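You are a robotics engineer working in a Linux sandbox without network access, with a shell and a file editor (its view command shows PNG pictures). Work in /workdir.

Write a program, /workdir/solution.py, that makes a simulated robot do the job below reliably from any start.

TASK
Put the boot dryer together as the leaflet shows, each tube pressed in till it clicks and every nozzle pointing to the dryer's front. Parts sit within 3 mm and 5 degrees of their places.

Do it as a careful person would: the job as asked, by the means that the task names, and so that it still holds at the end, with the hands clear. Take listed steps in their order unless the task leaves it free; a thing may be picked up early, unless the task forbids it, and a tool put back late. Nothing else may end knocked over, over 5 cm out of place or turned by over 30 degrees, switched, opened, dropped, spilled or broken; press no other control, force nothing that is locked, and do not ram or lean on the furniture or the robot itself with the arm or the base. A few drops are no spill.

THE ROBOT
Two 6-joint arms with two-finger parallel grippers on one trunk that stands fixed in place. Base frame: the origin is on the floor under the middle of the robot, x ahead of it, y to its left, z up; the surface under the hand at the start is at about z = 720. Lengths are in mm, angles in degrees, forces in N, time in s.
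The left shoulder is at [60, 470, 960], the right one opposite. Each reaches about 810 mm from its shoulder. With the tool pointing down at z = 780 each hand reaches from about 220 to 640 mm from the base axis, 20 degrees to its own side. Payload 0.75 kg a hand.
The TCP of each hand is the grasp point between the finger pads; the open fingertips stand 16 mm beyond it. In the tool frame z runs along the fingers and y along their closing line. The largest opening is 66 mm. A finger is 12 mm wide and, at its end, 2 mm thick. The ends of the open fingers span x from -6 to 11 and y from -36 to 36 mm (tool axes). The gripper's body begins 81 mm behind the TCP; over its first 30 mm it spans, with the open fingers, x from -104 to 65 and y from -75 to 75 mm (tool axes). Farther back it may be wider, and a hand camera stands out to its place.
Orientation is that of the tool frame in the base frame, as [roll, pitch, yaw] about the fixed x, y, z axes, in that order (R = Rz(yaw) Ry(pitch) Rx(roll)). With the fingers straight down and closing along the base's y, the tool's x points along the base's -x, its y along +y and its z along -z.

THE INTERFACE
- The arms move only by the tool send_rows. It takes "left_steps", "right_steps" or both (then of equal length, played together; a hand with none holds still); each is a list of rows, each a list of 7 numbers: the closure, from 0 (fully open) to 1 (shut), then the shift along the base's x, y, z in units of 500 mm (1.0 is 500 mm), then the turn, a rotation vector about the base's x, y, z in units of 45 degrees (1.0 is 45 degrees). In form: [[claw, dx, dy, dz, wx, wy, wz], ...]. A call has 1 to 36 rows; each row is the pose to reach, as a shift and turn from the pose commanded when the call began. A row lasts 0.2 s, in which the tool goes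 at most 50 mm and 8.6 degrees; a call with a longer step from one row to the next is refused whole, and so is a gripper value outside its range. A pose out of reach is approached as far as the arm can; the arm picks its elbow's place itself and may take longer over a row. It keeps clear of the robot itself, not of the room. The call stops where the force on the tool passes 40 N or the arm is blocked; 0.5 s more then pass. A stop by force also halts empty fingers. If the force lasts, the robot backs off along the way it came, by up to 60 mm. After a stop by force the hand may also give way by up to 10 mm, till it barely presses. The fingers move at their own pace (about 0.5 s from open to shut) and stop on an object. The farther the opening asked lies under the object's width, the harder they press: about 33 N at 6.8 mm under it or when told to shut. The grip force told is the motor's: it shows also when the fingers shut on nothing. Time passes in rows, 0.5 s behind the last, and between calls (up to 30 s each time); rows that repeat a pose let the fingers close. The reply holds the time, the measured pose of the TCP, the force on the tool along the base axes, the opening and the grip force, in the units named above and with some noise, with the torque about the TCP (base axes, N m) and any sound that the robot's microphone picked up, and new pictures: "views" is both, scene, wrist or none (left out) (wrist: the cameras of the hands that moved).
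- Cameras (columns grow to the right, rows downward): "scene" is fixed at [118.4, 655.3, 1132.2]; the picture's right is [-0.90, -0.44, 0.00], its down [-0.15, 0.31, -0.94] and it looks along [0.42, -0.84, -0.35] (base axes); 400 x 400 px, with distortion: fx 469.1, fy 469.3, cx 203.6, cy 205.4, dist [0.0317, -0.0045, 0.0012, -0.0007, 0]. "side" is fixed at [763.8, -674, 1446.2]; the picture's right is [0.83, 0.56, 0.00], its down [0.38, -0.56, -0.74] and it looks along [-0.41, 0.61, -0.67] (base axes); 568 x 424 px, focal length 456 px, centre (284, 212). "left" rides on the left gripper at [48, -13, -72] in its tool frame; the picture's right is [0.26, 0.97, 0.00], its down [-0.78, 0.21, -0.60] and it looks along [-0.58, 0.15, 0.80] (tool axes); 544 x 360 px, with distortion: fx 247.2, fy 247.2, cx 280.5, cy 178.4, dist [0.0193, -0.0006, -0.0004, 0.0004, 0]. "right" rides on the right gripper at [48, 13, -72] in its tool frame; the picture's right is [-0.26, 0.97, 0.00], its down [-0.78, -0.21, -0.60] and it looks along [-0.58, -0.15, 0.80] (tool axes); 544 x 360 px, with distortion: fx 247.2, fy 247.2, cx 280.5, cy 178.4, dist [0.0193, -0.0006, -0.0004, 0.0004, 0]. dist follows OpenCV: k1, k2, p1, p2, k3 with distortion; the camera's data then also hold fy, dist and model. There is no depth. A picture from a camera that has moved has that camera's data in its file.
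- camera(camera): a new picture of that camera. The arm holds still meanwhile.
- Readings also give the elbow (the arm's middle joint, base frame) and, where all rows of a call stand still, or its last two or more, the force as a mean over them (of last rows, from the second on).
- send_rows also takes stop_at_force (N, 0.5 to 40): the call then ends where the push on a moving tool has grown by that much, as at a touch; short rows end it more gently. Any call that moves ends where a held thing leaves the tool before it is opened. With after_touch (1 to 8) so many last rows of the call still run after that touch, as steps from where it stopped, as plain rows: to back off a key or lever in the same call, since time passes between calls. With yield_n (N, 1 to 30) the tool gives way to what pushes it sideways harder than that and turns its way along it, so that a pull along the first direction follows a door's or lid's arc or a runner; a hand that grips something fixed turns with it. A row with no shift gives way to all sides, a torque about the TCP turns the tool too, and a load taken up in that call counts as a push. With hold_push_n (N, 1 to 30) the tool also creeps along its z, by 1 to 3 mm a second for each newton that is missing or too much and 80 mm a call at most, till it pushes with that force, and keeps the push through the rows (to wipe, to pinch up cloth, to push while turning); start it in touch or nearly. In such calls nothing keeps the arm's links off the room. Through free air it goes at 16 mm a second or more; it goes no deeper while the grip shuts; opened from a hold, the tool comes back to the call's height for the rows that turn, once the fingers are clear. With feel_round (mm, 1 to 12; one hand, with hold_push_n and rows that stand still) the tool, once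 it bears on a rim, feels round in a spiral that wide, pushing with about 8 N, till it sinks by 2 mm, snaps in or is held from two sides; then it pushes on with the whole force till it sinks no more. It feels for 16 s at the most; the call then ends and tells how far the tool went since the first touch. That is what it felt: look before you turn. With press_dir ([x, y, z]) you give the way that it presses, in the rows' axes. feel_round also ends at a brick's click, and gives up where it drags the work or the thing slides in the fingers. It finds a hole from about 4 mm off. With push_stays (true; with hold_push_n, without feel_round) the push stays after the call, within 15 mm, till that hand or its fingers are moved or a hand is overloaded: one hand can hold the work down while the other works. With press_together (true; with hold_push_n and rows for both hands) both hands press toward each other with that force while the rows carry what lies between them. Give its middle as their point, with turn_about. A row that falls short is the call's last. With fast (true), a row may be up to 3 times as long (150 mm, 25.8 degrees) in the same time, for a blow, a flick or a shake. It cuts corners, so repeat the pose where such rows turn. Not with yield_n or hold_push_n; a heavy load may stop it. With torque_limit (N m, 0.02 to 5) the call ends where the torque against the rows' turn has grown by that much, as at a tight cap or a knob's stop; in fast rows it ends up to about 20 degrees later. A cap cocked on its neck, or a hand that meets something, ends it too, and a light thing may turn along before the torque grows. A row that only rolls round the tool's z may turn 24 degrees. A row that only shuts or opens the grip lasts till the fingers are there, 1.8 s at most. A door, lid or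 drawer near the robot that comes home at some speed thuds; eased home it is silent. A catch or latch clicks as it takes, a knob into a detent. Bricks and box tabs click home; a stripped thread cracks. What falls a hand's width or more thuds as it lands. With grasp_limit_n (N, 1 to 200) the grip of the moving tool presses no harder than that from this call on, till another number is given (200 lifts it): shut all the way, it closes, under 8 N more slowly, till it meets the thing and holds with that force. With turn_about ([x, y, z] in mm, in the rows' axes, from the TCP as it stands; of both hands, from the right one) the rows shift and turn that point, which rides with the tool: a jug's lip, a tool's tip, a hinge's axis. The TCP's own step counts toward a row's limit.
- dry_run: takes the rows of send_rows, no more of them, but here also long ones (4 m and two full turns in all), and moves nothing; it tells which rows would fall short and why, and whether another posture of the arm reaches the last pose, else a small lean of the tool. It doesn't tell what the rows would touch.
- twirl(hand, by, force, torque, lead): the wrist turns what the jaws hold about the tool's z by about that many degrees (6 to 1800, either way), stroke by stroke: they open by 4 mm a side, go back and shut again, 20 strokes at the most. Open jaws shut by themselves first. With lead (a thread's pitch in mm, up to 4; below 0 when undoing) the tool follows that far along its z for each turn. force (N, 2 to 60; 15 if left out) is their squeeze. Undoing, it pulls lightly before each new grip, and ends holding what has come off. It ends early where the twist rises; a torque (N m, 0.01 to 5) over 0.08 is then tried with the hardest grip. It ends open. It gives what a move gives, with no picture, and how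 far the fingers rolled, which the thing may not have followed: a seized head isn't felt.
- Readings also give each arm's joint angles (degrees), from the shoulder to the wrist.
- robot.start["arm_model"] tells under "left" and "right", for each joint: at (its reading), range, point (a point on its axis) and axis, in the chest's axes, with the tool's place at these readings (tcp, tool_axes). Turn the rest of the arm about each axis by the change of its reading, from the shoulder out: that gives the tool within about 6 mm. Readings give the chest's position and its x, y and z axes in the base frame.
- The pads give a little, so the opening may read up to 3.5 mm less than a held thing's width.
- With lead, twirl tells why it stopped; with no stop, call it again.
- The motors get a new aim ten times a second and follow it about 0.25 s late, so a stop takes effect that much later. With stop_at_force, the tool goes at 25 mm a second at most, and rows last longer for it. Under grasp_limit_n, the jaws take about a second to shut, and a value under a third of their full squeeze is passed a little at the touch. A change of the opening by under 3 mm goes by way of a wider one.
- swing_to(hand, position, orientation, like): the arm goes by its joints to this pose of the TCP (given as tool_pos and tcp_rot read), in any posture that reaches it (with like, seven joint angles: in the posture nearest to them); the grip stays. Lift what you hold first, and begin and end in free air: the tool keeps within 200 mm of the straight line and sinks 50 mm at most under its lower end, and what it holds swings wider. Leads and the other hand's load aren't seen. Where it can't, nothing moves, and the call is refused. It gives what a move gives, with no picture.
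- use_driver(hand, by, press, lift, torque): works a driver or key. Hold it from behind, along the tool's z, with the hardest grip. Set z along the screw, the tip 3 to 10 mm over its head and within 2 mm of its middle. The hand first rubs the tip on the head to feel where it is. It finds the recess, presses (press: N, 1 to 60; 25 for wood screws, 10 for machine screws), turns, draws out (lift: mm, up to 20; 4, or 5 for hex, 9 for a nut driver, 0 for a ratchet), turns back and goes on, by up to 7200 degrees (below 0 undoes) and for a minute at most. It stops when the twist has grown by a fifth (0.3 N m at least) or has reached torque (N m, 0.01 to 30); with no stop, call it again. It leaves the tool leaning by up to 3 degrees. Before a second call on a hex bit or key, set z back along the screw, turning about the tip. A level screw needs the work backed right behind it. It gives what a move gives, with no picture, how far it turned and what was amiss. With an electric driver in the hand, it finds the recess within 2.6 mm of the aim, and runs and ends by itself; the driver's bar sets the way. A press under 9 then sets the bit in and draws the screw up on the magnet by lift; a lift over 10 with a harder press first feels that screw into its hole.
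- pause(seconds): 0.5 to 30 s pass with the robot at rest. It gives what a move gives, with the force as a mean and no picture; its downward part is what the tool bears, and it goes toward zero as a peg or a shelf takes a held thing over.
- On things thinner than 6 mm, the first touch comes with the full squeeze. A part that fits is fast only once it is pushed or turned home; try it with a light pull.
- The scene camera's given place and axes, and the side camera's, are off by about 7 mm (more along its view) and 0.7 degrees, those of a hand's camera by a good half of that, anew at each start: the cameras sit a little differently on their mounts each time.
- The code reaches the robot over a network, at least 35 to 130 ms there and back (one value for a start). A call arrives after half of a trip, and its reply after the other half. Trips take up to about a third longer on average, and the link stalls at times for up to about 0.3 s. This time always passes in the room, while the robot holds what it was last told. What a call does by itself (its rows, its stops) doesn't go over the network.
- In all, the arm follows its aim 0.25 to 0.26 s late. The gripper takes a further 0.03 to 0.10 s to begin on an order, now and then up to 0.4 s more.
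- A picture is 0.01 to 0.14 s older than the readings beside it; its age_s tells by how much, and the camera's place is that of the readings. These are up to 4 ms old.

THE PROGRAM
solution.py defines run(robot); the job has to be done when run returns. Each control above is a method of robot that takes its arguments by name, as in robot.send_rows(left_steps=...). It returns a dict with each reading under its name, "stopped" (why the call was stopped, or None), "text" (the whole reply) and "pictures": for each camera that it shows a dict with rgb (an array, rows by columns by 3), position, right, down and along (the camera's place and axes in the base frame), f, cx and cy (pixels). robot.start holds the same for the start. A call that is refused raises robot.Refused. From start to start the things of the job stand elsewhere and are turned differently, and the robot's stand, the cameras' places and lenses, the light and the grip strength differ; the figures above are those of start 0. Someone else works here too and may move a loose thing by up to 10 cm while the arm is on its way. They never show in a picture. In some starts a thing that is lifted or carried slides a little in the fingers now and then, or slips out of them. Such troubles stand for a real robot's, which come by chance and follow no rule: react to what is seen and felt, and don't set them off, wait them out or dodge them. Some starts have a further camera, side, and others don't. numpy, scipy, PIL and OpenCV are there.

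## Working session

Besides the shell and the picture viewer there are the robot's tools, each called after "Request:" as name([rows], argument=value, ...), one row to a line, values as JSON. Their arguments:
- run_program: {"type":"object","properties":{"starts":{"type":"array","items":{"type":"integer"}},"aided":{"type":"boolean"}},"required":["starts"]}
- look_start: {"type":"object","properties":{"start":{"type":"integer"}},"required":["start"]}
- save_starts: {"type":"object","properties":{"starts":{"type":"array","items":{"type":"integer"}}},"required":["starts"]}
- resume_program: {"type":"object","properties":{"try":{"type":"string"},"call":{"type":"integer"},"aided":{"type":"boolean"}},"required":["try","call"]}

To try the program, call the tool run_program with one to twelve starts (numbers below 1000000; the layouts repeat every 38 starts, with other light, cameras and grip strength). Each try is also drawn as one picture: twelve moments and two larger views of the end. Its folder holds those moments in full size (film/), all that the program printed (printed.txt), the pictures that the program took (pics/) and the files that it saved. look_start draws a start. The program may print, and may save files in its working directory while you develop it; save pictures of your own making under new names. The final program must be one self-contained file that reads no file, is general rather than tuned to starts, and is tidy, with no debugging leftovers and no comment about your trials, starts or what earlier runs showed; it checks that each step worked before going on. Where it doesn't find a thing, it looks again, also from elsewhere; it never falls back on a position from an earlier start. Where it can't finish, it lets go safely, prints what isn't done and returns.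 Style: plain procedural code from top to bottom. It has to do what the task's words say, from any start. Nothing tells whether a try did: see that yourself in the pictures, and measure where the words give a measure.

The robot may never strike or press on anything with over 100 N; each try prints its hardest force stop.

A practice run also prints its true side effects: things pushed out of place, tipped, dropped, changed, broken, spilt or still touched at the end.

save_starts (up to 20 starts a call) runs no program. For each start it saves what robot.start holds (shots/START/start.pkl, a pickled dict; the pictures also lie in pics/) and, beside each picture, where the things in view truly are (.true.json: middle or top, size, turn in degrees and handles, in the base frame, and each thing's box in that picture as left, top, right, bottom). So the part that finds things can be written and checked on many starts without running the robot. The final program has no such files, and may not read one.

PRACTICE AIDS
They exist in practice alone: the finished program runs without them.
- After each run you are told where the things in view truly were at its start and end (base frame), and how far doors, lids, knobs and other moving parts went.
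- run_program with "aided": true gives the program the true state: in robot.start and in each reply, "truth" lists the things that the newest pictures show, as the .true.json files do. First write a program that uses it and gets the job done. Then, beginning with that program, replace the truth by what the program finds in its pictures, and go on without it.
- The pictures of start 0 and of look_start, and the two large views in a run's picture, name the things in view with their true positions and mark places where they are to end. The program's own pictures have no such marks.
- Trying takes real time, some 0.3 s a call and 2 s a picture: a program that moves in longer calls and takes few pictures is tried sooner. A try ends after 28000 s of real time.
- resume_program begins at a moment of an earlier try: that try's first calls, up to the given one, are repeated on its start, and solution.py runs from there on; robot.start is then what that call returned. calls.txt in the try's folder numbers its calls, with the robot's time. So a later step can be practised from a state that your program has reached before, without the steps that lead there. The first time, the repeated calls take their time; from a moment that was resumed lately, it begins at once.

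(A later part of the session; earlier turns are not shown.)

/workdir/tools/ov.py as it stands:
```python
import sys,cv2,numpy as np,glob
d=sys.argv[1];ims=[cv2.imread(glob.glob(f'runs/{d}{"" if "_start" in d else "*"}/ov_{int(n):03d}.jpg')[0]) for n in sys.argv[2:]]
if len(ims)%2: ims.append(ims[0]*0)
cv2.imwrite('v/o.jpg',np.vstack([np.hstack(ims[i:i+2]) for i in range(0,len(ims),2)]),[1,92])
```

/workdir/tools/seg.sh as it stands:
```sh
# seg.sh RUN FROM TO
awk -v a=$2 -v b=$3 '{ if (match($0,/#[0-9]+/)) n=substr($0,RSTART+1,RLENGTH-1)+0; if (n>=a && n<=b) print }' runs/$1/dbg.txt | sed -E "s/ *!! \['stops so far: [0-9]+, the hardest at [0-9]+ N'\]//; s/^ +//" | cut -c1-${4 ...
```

Request:
resume_program(try="013_start18", call=132, aided=true)

```text
start 18: the program ran to its end; ended at 287 s after 17 calls; force stops 0; side effects: none; picture: runs/015_start18/film.png
truly, at the start (base frame, mm): orange nozzle middle [561.0, -154.0, 781.0], turned -55.0 degrees; orange nozzle middle [452.0, -264.0, 781.0], turned -30.0 degrees; teal nozzle middle [570.0, -244.0, 774.0], turned -140.0 degrees; teal nozzle middle [453.0, -142.0, 774.0], turned -115.0 degrees; long dryer tube middle [575.0, 390.0, 809.0], turned -90.0 degrees; long dryer tube middle [460.0, 285.0, 809.0], turned -90.0 degrees; short dryer tube middle [575.0, 285.0, 777.0], turned -90.0 degrees; short dryer tube middle [460.0, 390.0, 777.0], turned -90.0 degrees; boot dryer base middle [520.0, 70.0, 769.0], turned -90.0 degrees; boot dryer work board middle [490.0, 70.0, 735.0], turned -90.0 degrees
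truly, at the end (base frame, mm): orange nozzle middle [561.0, -154.0, 781.0], turned -55.0 degrees; orange nozzle middle [547.0, 3.0, 978.0], turned -116.0 degrees; teal nozzle middle [570.0, -244.0, 774.0], turned -140.0 degrees; teal nozzle middle [453.0, -142.0, 774.0], turned -115.0 degrees; long dryer tube middle [562.0, -5.0, 869.0], turned -89.0 degrees; long dryer tube middle [562.0, 145.0, 869.0], turned -96.0 degrees; short dryer tube middle [575.0, 285.0, 777.0], turned -90.0 degrees; short dryer tube middle [460.0, 390.0, 777.0], turned -90.0 degrees; boot dryer base middle [520.0, 70.0, 769.0], turned -90.0 degrees; boot dryer work board middle [490.0, 70.0, 735.0], turned -90.0 degrees; leaflet middle [798.0, 41.0, 853.0], turned -82.0 degrees
```

```bash
cd /workdir; cat runs/015_start18/dbg.txt | cut -c1-230
```

```text
   #133 look r  [0.1 0.1 -0.2 -0.1 -0.0 -0.2] lo:0.82/75(0,-1,-1) or*:0.89/136(1,-1,-1 y-1.8)
   #134 look r  [-0.1 0.0 -0.1 -0.0 -0.0 -0.0] lo:0.82/75(0,-1,-1) or*:0.86/134(1,-1,-1 y-0.5 t0/1)
TURN now -38.51 off [-0.1 -0.1 0.2] lean 0.48 on [41.9 -75.7 58.0] 0.18 base [-0.1 -0.6 -0.3] 0.0
room 19.57 clear 8.54
    #135 mv r 249.8 5 [564.7 -11.8 959.2] F [-7.2 -12.1 1.3] w 35.1 q [ 54  47  58 -71  48  85]  
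   #136 look r  [-0.1 0.1 0.2 0.0 0.0 -0.0] lo:0.90/75(0,-1,-1) or*:0.82/134(-0,-1,-1 y-0.2 t0/1)
TURN now -50.21 off [-0.3 -0.2 0.0] lean 0.42 on [42.0 -75.7 58.0] 0.19 base [-0.1 -0.6 -0.3] 0.0
TURN now -50.21 off [-0.3 -0.2 0.0] lean 0.42 on [42.0 -75.7 58.0] 0.19 base [-0.1 -0.6 -0.3] 0.0
room 8.49 clear 8.58
    #137 mv r 253.3 10 [568.0 -12.2 961.4] F [9.6 10.1 -4.7] w 35.1 q [ 47  38  75 -83  16  87]  
   #138 look r  [0.1 -0.1 -0.1 -0.1 -0.0 0.0] lo:0.91/76(0,-1,-1) or*:0.91/134(-0,-1,-1 y-1.5 t0/1) lo:0.88/41
TURN now -26.5 off [-0.3 -0.4 0.2] lean 0.17 on [41.9 -75.7 58.0] 0.17 base [-0.1 -0.6 -0.3] 0.0
room -5.39 clear 8.45
TURN now -26.5 off [-0.3 -0.4 0.2] lean 0.17 on [41.9 -75.7 58.0] 0.17 base [-0.1 -0.6 -0.3] 0.0
room -5.39 clear 8.45
> let_go right cpu 3
    #139 mv r 255.4 3 [567.8 -12.4 961.3] F [7.1 7.7 -5.0] w 65.9 q [ 47  38  75 -83  16  87]  
    #140 mv r 257.5 7 [516.2 -38.7 988.9] F [8.3 10.0 -3.8] w 65.9 q [ 49  26  90 -92  18  98]  
   #141 look r  [0.2 -0.1 0.2 -0.2 -0.0 -0.1] lo:0.81/67(0,-1,-1) or:0.83/204(1,-1,-1 y-0.7) lo:0.68/65(-0,-0,-1)
> look_over [0.0 0.0 170.0] -40 280 cpu 4
    #142 mv r 267.7 32 [279.0 -471.6 1138.3] F [4.9 1.0 4.0] w 65.9 q [  0 -35 108   0  91   0]  
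    #143 mv l 272.0 18 [447.9 129.4 1064.4] F [-10.6 8.4 -5.4] w 66.1 q [42 22 60 -2 84  5]  
    #144 mv l 273.0 2 [448.0 128.9 1074.6] F [1.5 -3.0 -5.0] w 66.1 q [42 22 59 -2 84  5]  
   #145 look l  [0.1 0.7 0.4 -0.1 0.1 0.0] bo:0.81/191 ba:0.77/312(0,-1,-0 y-0.1) lo:0.80/70(0,-1,-1) or:0.61/153(1,-1,-1 y-0.9) te:0.77/77(0,0,1 y1.3 t1/0) lo:0.80/111(-1,-1,-1) sh:0.82/64(-0,-1,0)
> look_over [0.0 0.0 170.0] 40 280 cpu 7
    #146 mv l 280.4 19 [277.0 471.2 1138.7] F [5.7 -0.7 4.5] w 66.1 q [ -1 -36 108   0  91   0]  
    #147 mv r 285.7 23 [413.6 -18.6 1029.5] F [-7.7 -10.2 -2.8] w 65.9 q [54 26 64 -7 64 12]  
    #148 mv r 286.7 2 [418.6 -20.6 1042.7] F [2.7 3.4 -4.3] w 65.9 q [54 25 63 -7 64 12]  
   #149 look r  [-0.0 -0.3 0.1 0.1 -0.1 -0.1] bo:0.84/62 ba:0.68/252(0,-0,-0 y-0.0) lo:0.74/81(0,-1,-1) sh:0.65/63(0,-1,0) or:0.62/151(1,-1,-1 y-0.9) lo:0.77/102(-0,-1,-1) sh:0.54/37 or:0.86/19
```

```bash
cd /workdir; grep -nE "FAILED|grasp plan|fill seat|choose_seat|put_back" runs/013_start17/dbg.txt | cut -c1-190 | uniq -f1 | head -90
```

```text
33:> fill seat[41.8 -74.9 58.2] long cpu 46
34:> grasp plan(1.2 left long@[54.6 317.4 -1.5] h42 t60 rel-110) cpu 51
49: < choose_seat left plan(1.2 left long@[55.1 317.4 -1.1] h42 t60 rel-110) = [seat[41.8 -75.3 58.1] 0]  
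78: < fill seat[41.8 -74.9 58.2] long = long@[42.0 -75.0 58.1]  
79:> fill seat[42.0 75.0 58.1] long cpu 65
80:> grasp plan(1.8 left long@[-60.2 213.3 -1.1] h99 t20 rel90) cpu 67
96: < choose_seat left plan(1.8 left long@[-60.0 214.6 -1.1] h99 t20 rel90) = [seat[42.0 75.0 58.1] 120]  
125: < fill seat[42.0 75.0 58.1] long = long@[42.3 74.7 58.0]  
126:> fill seat[42.3 74.7 197.9] orange cpu 82
127:> grasp plan(6.1 right orange@[-60.0 -319.5 3.1] h32 t60 rel50) cpu 88
142: < choose_seat right plan(6.1 right orange@[-59.5 -319.2 2.3] h32 t60 rel50) = [seat[42.1 74.7 198.0] 0]  
177: < fill seat[42.3 74.7 197.9] orange = orange@[41.2 72.8 198.4]  
178:> fill seat[41.6 -75.2 198.2] orange cpu 105
179:> grasp plan(5.9 right orange@[54.5 -215.0 2.6] h38 t20 rel0) cpu 107
201: < choose_seat right plan(5.9 right orange@[54.6 -215.0 2.6] h38 t20 rel0) = [seat[41.4 -75.6 198.0] 0]  
203: !! FAILED travel right [41.1 -74.9 287.2]y180t160
205: < choose_seat right plan(5.9 right orange@[54.6 -215.0 2.6] h38 t20 rel0) = [seat[41.4 -75.6 198.0] 0]  
207: !! FAILED travel right [41.1 -74.9 287.2]y180t160
209: < choose_seat right plan(5.9 right orange@[54.6 -215.0 2.6] h38 t20 rel0) = [seat[41.4 -75.6 198.0] 0]  
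211: !! FAILED travel right [41.1 -74.9 287.2]y180t160
213: < choose_seat right plan(5.9 right orange@[54.6 -215.0 2.6] h38 t20 rel0) = [seat[41.4 -75.6 198.0] 0]  
215: !! FAILED travel right [41.1 -74.9 287.2]y180t160
217: < choose_seat right plan(5.9 right orange@[54.6 -215.0 2.6] h38 t20 rel0) = [seat[41.4 -75.6 198.0] 0]  
219: !! FAILED travel right [41.1 -74.9 287.2]y180t160
221: < choose_seat right plan(5.9 right orange@[54.6 -215.0 2.6] h38 t20 rel0) = [seat[41.4 -75.6 198.0] 60]  
267:> grasp plan(0.4 right orange@[39.4 -77.0 198.3] h29 t70 rel20) cpu 149
282: < choose_seat right plan(0.4 right orange@[40.2 -76.9 198.1] h29 t70 rel20) = [seat[40.9 -76.0 198.1] 0]  
316: < fill seat[41.6 -75.2 198.2] orange = orange@[41.1 -76.8 198.6]  
317:> fill seat[-40.7 -46.0 57.8] short cpu 166
318:> grasp plan(0.9 left short@[55.1 215.0 -0.8] h42 t50 rel-110) cpu 170
335: < choose_seat left plan(0.9 left short@[55.7 214.9 -0.7] h42 t50 rel-110) = [seat[-41.0 -46.6 57.8] 100]  
364: < fill seat[-40.7 -46.0 57.8] short = short@[-41.6 -46.4 58.0]  
365:> fill seat[-41.3 43.6 58.1] short cpu 189
366:> grasp plan(2.3 left short@[-59.8 318.8 -1.1] h43 t20 rel-140) cpu 191
381: < choose_seat left plan(2.3 left short@[-59.6 319.4 -1.1] h43 t20 rel-140) = None  
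382: < choose_seat left plan(2.3 left short@[-59.6 319.4 -1.1] h43 t20 rel-140) = [seat[-135.0 120.0 0.0] 330]  
409:> grasp plan(2.1 left short@[-134.0 119.2 -1.2] h43 t20 rel-140) cpu 208
423: < choose_seat left plan(2.1 left short@[-134.2 119.3 -1.2] h43 t20 rel-140) = None  
424: < choose_seat left plan(2.1 left short@[-134.2 119.3 -1.2] h43 t20 rel-140) = [seat[-135.0 120.0 0.0] 330]  
450: !! FAILED go_straight left [-135.0 116.8 16.7]y12t160
464:> grasp plan(2.0 left short@[-134.4 118.8 -1.4] h43 t20 rel-140) cpu 228
477: < choose_seat left plan(2.0 left short@[-134.5 118.7 -1.3] h43 t20 rel-140) = None  
478: < choose_seat left plan(2.0 left short@[-134.5 118.7 -1.3] h43 t20 rel-140) = [seat[-135.0 120.0 0.0] 330]  
504:> grasp plan(2.1 left short@[-134.0 118.2 -1.3] h43 t20 rel-140) cpu 242
518: < choose_seat left plan(2.1 left short@[-133.9 118.4 -1.1] h43 t20 rel-140) = None  
519: < choose_seat left plan(2.1 left short@[-133.9 118.4 -1.1] h43 t20 rel-140) = [seat[-135.0 120.0 0.0] 330]  
547:> grasp plan(2.2 left short@[-133.2 117.0 -1.4] h43 t20 rel-140) cpu 259
560: < choose_seat left plan(2.2 left short@[-133.3 117.0 -1.3] h43 t20 rel-140) = [seat[-40.6 43.3 57.6] 100]  
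588: < fill seat[-41.3 43.6 58.1] short = short@[-41.2 43.4 57.8]  
589:> fill seat[-41.2 43.4 132.7] teal cpu 267
590:> grasp plan(6.9 right teal@[55.4 -319.8 2.4] h38 t40 rel0) cpu 271
591: !! FAILED clear_way left [0.0 -35.0 110.0 0.0 90.0 0.0]
592: !! FAILED travel right [25.7 -284.4 89.7]y130t140
593:> grasp plan(7.5 right teal@[55.4 -319.8 2.4] h38 t40 rel0) cpu 277
594: !! FAILED clear_way left [0.0 -35.0 110.0 0.0 90.0 0.0]
595: !! FAILED travel right [25.7 -284.4 89.7]y130t140
596:> grasp plan(7.5 right teal@[55.4 -319.8 2.4] h35 t40 rel0) cpu 283
597: !! FAILED clear_way left [0.0 -35.0 110.0 0.0 90.0 0.0]
598: !! FAILED travel right [27.4 -286.4 86.6]y130t140
599:> grasp plan(7.7 right teal@[-59.4 -214.7 2.8] h38 t30 rel0) cpu 294
600: !! FAILED clear_way left [0.0 -35.0 110.0 0.0 90.0 0.0]
601: !! FAILED travel right [-91.8 -199.5 96.9]y155t149
602:> grasp plan(8.2 right teal@[-59.4 -214.7 2.8] h38 t30 rel0) cpu 311
603: !! FAILED clear_way left [0.0 -35.0 110.0 0.0 90.0 0.0]
604: !! FAILED travel right [-91.8 -199.5 96.9]y155t149
605:> grasp plan(7.8 right teal@[-59.4 -214.7 2.8] h38 t30 rel0) cpu 322
606: !! FAILED clear_way left [0.0 -35.0 110.0 0.0 90.0 0.0]
607: !! FAILED travel right [-91.8 -199.5 96.9]y155t149
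608:> grasp plan(8.2 right teal@[55.4 -319.8 2.4] h31 t50 rel140) cpu 338
609: !! FAILED clear_way left [0.0 -35.0 110.0 0.0 90.0 0.0]
610: !! FAILED travel right [54.9 -372.2 74.9]y-90t130
611:> grasp plan(8.4 right teal@[-59.4 -214.7 2.8] h35 t30 rel0) cpu 355
612: !! FAILED clear_way left [0.0 -35.0 110.0 0.0 90.0 0.0]
613: !! FAILED travel right [-89.9 -200.4 93.5]y155t149
614:> grasp plan(8.4 right teal@[55.4 -319.8 2.4] h35 t40 rel-160) cpu 370
615: !! FAILED clear_way left [0.0 -35.0 110.0 0.0 90.0 0.0]
616: !! FAILED travel right [92.5 -341.6 86.9]y-30t140
617:> grasp plan(7.2 right teal@[55.4 -319.8 2.4] h38 t40 rel0) cpu 383
618: !! FAILED clear_way left [0.0 -35.0 110.0 0.0 90.0 0.0]
619: !! FAILED travel right [25.7 -284.4 89.7]y130t140
620: < fill seat[-41.2 43.4 132.7] teal = None  
621:> fill seat[-41.4 -46.2 133.0] teal cpu 385
622:> grasp plan(1.6 right teal@[55.4 -319.8 2.4] h38 t40 rel0) cpu 395
623: !! FAILED clear_way left [0.0 -35.0 110.0 0.0 90.0 0.0]
624: !! FAILED travel right [25.7 -284.4 89.7]y130t140
625:> grasp plan(2.2 right teal@[55.4 -319.8 2.4] h34 t40 rel0) cpu 406
626: !! FAILED clear_way left [0.0 -35.0 110.0 0.0 90.0 0.0]
627: !! FAILED travel right [25.8 -284.4 86.2]y130t140
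628:> grasp plan(2.5 right teal@[55.4 -319.8 2.4] h38 t40 rel0) cpu 417
629: !! FAILED clear_way left [0.0 -35.0 110.0 0.0 90.0 0.0]
```

```bash
cd /workdir; sh tools/seg.sh 013_start18 176 200 220; python3 tools/ov.py 013_start18 185 187 189 191 193 195 2>&1 | tail -2
```

```text
#176 mv l 327.3 26 [279.8 469.6 1142.5] F [5.0 -1.7 5.2] w 65.9 q [  0 -34 106   0  93   2]  
#177 mv r 331.7 19 [564.2 -156.1 1027.5] F [-7.6 -3.9 -1.5] w 65.9 q [31 23 72  4 48 -9]  
#178 look r UNSURE [0.0 0.0 0.0 0.0 0.0 0.0] lo:0.06/81(0,-151,-1) lo:0.75/24
#179 mv r 334.5 8 [554.8 -160.7 837.8] F [0.6 0.8 3.5] w 65.9 q [31 41 73  4 46 -9]  
#180 look r  [-0.1 -0.3 0.5 0.1 -0.2 0.0] bo:0.73/144 or:0.82/286(-0,-1,0 y-0.0) te:0.80/251(-0,0,0 y0.2)
#181 mv r 336.6 5 [563.8 -155.2 800.2] F [-11.8 -6.7 1.7] w 65.9 q [31 47 68  3 46 -9]  
#182 mv r 337.6 2 [566.3 -152.7 802.8] F [-12.4 -7.6 2.5] w 65.9 q [31 48 68  4 46 -8]  
#183 look r  [-0.7 -0.1 0.6 0.1 -0.1 0.1] bo:0.72/182 or:0.74/408(-0,-1,0 y-0.3) te:0.69/162(-0,0,0 y0.0)
#184 mv r 339.6 4 [574.2 -148.0 771.5] F [-9.8 -7.1 3.3] w 65.9 q [31 53 64  4 45 -9]  
#185 look r  [-0.4 0.1 0.2 0.0 0.2 0.1] bo:0.70/250 or:0.68/465(350,17,0 y-0.4)
#186 mv r 341.9 3 [574.8 -147.7 771.5] F [-6.4 -3.7 2.7] w 35.9 q [31 53 64  4 45 -9]  
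#187 look r  [-0.1 0.1 0.3 -0.1 0.1 0.0] bo:0.70/223 or*:0.80/304(351,17,0 y-0.5)
#188 mv r 345.5 9 [575.6 -146.3 808.4] F [2.6 1.6 -6.0] w 35.9 q [31 50 62  3 50 -8]  
#189 look r  [-0.2 0.1 0.1 -0.1 0.0 -0.0] bo:0.83/190 or*:0.74/334(0,-0,0 y-0.3) te:0.67/91(0,0,0 y-1.0)
> set_down plan(10.5 right orange@[54.9 -215.1 2.6] h38 t20 rel0) cpu 109
< choose_seat right plan(10.5 right orange@[54.9 -215.1 2.6] h38 t20 rel0) = [seat[-60.0 -320.0 2.5] 90]  
< choose_seat right plan(10.5 right orange@[54.9 -215.1 2.6] h38 t20 rel0) = [seat[-60.0 -320.0 2.5] 90]  
#190 mv r 353.6 14 [482.9 -243.1 930.1] F [11.3 5.2 -2.4] w 35.1 q [ 19  18  96  28  53 -90]  
#191 look r UNSURE [0.0 0.0 0.0 0.0 0.0 0.0] bo:0.37/176 te:0.75/103(0,-0,0 y1.3 t1/0) or*:0.07/329(-4,8,35 y3.5 t11/68) te:0.13/88(0,0,0 y-1.0)
#192 mv r 356.1 5 [459.6 -251.7 826.1] F [2.2 0.1 3.7] w 35.1 q [ 20  28  99  27  50 -90]  
#193 look r  [0.7 0.2 0.1 -0.3 -0.1 -0.1] bo:0.49/220 sh:0.67/23 lo:0.96/17 or*:0.24/345(2,12,35 y4.1 t0/63) te:0.78/126(0,-0,0 y-1.0)
#193 look r  [0.4 0.0 0.1 -0.2 -0.1 -0.1] bo:0.51/220 ba:0.67/163(-0,-0,-0 y-0.0) lo:0.13/43 sh:0.71/30 lo:0.83/34 or*:0.28/326(2,12,36 y4.1 t0/63) te:0.78/152(0,-0,0 y-1.0)
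#193 look r  [0.3 -0.0 0.1 -0.2 -0.1 -0.1] bo:0.51/220 ba:0.68/166(-0,-0,-0 y-0.0) lo:0.14/44 sh:0.71/30 lo:0.83/34 or*:0.28/326(2,12,36 y4.0 t0/63) te:0.79/152(0,-0,0 y-1.0)
#193 look r  [0.2 -0.1 0.1 -0.1 -0.1 -0.0] bo:0.53/218 ba:0.69/177(-0,-0,-0 y-0.0) lo:0.12/44 sh:0.71/30 te:0.71/48 lo:0.85/34 or*:0.08/437(2,12,36 y4.0 t0/63) te:0.79/153(0,-0,0 y-1.0)
#194 mv r 362.8 3 [460.0 -252.3 810.8] F [-0.7 -0.3 3.5] w 35.1 q [ 20  30 100  27  48 -91]  
#195 look r  [0.3 -0.1 0.1 -0.1 -0.0 0.0] bo:0.48/229 ba:0.63/119(-0,-0,-0 y-0.0) lo:0.07/23 sh:0.86/29 lo:0.78/28 or*:0.23/371(3,13,35 y3.9 t0/62) te:0.74/122(0,-0,0 y-1.0)
#195 look r  [0.3 -0.0 0.1 -0.1 -0.0 0.0] bo:0.48/229 ba:0.63/118(0,-0,-0 y-0.1) lo:0.06/23 sh:0.87/29 lo:0.78/28 or*:0.23/373(3,13,36 y3.9 t0/62) te:0.74/122(0,-0,0 y-1.0)
#195 look r  [0.2 -0.0 0.1 -0.1 -0.0 0.0] bo:0.49/230 ba:0.64/117(0,-0,-0 y-0.1) lo:0.06/23 sh:0.88/29 lo:0.78/28 or*:0.23/373(3,13,36 y3.9 t0/62) te:0.74/122(0,-0,0 y-1.0)
#195 look r  [0.2 -0.0 0.1 -0.1 -0.0 0.0] bo:0.49/234 ba:0.66/181(0,-0,-0 y-0.1) lo:0.06/27 sh:0.89/29 te:0.69/88(0,0,0 y1.3) lo:0.78/28 or*:0.10/420(3,13,36 y3.9 t0/62) te:0.74/127(0,-0,0 y-1.0)
#196 mv r 369.2 2 [460.9 -251.4 805.2] F [-1.1 -0.8 3.3] w 35.1 q [ 20  31 100  27  47 -91]  
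#197 mv r 370.2 2 [461.2 -250.3 801.2] F [0.8 -0.1 4.3] w 35.1 q [ 20  31 100  28  47 -93]  
#198 look r  [0.0 -0.1 0.1 -0.1 -0.0 -0.1] bo:0.51/229 ba:0.63/84(0,-0,-0 y-0.1) lo:0.08/17 sh:0.86/27 lo:0.77/23 or*:0.16/436(2,12,36 y3.3 t0/63) te:0.75/114(0,-0,0 y-1.0)
#198 look r  [-0.0 -0.1 0.1 -0.1 -0.0 -0.0] bo:0.44/188 ba:0.67/177(0,-0,-0 y-0.1) lo:0.10/24 sh:0.88/27 te:0.80/58 lo:0.79/26 or*:0.13/291(2,12,36 y3.2 t0/63)
#198 look r  [-0.0 -0.1 0.1 -0.1 -0.0 -0.0] bo:0.45/187 ba:0.67/177(0,-0,-0 y-0.1) lo:0.11/24 sh:0.89/27 te:0.81/60 lo:0.79/26 or*:0.13/291(2,12,36 y3.2 t0/63)
#198 look r  [0.0 -0.0 0.1 -0.0 -0.0 -0.0] bo:0.52/233 ba:0.67/177(0,-0,-0 y-0.1) lo:0.11/24 sh:0.88/27 te:0.86/39 lo:0.78/25 or*:0.29/289(2,12,36 y3.2 t0/63) te:0.73/124(0,-0,0 y-1.0)
< hover right seat[-60.0 -320.0 2.5] 90 = True [0.1 1.0 27.8] 
#199 mv r 376.5 2 [461.5 -251.6 798.9] F [1.0 0.8 2.9] w 35.1 q [ 20  32 100  28  46 -93]  
#200 mv r 377.5 2 [461.2 -251.9 795.4] F [-9.9 -3.7 5.1] w 35.1 q [ 20  32 100  28  46 -92]  
```

```bash
cd /workdir; sed -n 196,226p runs/013_start17/dbg.txt | cut -c1-260; sed -n 583,592p runs/013_start17/dbg.txt | cut -c1-260
```

```text
   #139 look r  [-0.1 -0.4 0.3 0.0 -0.0 -0.0] bo:0.90/123 or*:0.46/276(1,0,-1 y0.9 t2/1) te:0.85/19
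   #139 look r  [-0.1 -0.4 0.2 0.0 -0.0 -0.0] bo:0.90/123 or*:0.48/275(1,0,-1 y0.9 t2/1) te:0.87/19
   #139 look r  [-0.1 -0.3 0.2 0.0 -0.0 -0.0] bo:0.90/123 or*:0.48/275(1,0,-1 y0.9 t2/1) te:0.88/19
   #139 look r  [-0.1 -0.3 0.2 0.0 -0.0 -0.0] bo:0.90/123 or*:0.49/270(1,-0,-1 y0.9 t2/1) te:0.89/19
> set_down plan(5.9 right orange@[54.6 -215.0 2.6] h38 t20 rel0) cpu 119
 < choose_seat right plan(5.9 right orange@[54.6 -215.0 2.6] h38 t20 rel0) = [seat[41.4 -75.6 198.0] 0]  
 < choose_seat right plan(5.9 right orange@[54.6 -215.0 2.6] h38 t20 rel0) = [seat[41.4 -75.6 198.0] 0]  
 !! FAILED travel right [41.1 -74.9 287.2]y180t160
 < hover right seat[41.4 -75.6 198.0] 0 = False [12.3 -138.8 -158.4] 
 < choose_seat right plan(5.9 right orange@[54.6 -215.0 2.6] h38 t20 rel0) = [seat[41.4 -75.6 198.0] 0]  
 < choose_seat right plan(5.9 right orange@[54.6 -215.0 2.6] h38 t20 rel0) = [seat[41.4 -75.6 198.0] 0]  
 !! FAILED travel right [41.1 -74.9 287.2]y180t160
 < hover right seat[41.4 -75.6 198.0] 0 = False [12.3 -138.8 -158.4] 
 < choose_seat right plan(5.9 right orange@[54.6 -215.0 2.6] h38 t20 rel0) = [seat[41.4 -75.6 198.0] 0]  
 < choose_seat right plan(5.9 right orange@[54.6 -215.0 2.6] h38 t20 rel0) = [seat[41.4 -75.6 198.0] 0]  
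 !! FAILED travel right [41.1 -74.9 287.2]y180t160
 < hover right seat[41.4 -75.6 198.0] 0 = False [12.3 -138.8 -158.4] 
 < choose_seat right plan(5.9 right orange@[54.6 -215.0 2.6] h38 t20 rel0) = [seat[41.4 -75.6 198.0] 0]  
 < choose_seat right plan(5.9 right orange@[54.6 -215.0 2.6] h38 t20 rel0) = [seat[41.4 -75.6 198.0] 0]  
 !! FAILED travel right [41.1 -74.9 287.2]y180t160
 < hover right seat[41.4 -75.6 198.0] 0 = False [12.3 -138.8 -158.4] 
 < choose_seat right plan(5.9 right orange@[54.6 -215.0 2.6] h38 t20 rel0) = [seat[41.4 -75.6 198.0] 0]  
 < choose_seat right plan(5.9 right orange@[54.6 -215.0 2.6] h38 t20 rel0) = [seat[41.4 -75.6 198.0] 0]  
 !! FAILED travel right [41.1 -74.9 287.2]y180t160
 < hover right seat[41.4 -75.6 198.0] 0 = False [12.3 -138.8 -158.4] 
 < choose_seat right plan(5.9 right orange@[54.6 -215.0 2.6] h38 t20 rel0) = [seat[41.4 -75.6 198.0] 60]  
    #140 mv r 323.7 13 [366.2 -69.5 1079.9] F [1.2 1.8 -5.5] w 35.4 q [53 17 66 -2 79 -8]  
   #141 look r  [0.6 0.3 0.1 0.0 -0.0 0.0] bo:0.84/44 ba:0.73/200(2,2,-0 y0.0) lo:0.91/25 sh:0.39/24 lo:0.84/43 or*:0.44/288(1,0,-2 y0.7 t1/1)
    #142 mv r 325.9 5 [410.6 -7.4 1012.3] F [-8.5 -12.8 -4.1] w 35.4 q [54 34 50 -2 77 -8]  
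   #143 look r  [0.4 0.5 -0.1 -0.0 0.0 0.0] bo:0.60/21 ba:0.71/118(2,2,-0 y0.0) lo:0.88/44 sh:0.33/38 lo:0.90/95(1,1,-1) or*:0.36/344(2,1,-1 y-0.0 t0/1)
   #143 look r  [0.2 0.2 -0.1 -0.0 0.0 0.0] bo:0.61/21 ba:0.71/119(2,2,-0 y0.0) lo:0.89/44 sh:0.33/38 lo:0.90/95(1,1,-1) or*:0.38/325(2,1,-1 y-0.0 t0/1)
 < insert left seat[-41.1 43.5 57.8] 100 = True [0.1 -0.2 0.1] 
> let_go left cpu 266
    #417 mv l 737.2 3 [332.3 116.4 832.5] F [-2.9 2.9 0.8] w 65.8 q [ 54  20 112 -10  30  26]  !! ['stops so far: 1, the hardest at 41 N']
    #418 mv l 739.2 7 [317.4 128.8 891.4] F [5.7 -8.2 -3.9] w 65.8 q [ 56  10 113  -9  38  26]  !! ['stops so far: 1, the hardest at 41 N']
   #419 look l  [0.2 -0.0 0.1 -0.1 0.1 -0.0] bo:0.72/59 ba:0.70/324(1,0,-0 y-0.2) lo:0.75/80(0,0,-1) sh:0.87/219(-0,0,-1) te:0.75/56 lo:0.74/109(0,-0,-1) sh:0.85/29 or:0.87/19
 < fill seat[-41.3 43.6 58.1] short = short@[-41.2 43.4 57.8]  
> fill seat[-41.2 43.4 132.7] teal cpu 267
> grasp plan(6.9 right teal@[55.4 -319.8 2.4] h38 t40 rel0) cpu 271
 !! FAILED clear_way left [0.0 -35.0 110.0 0.0 90.0 0.0]
 !! FAILED travel right [25.7 -284.4 89.7]y130t140
```

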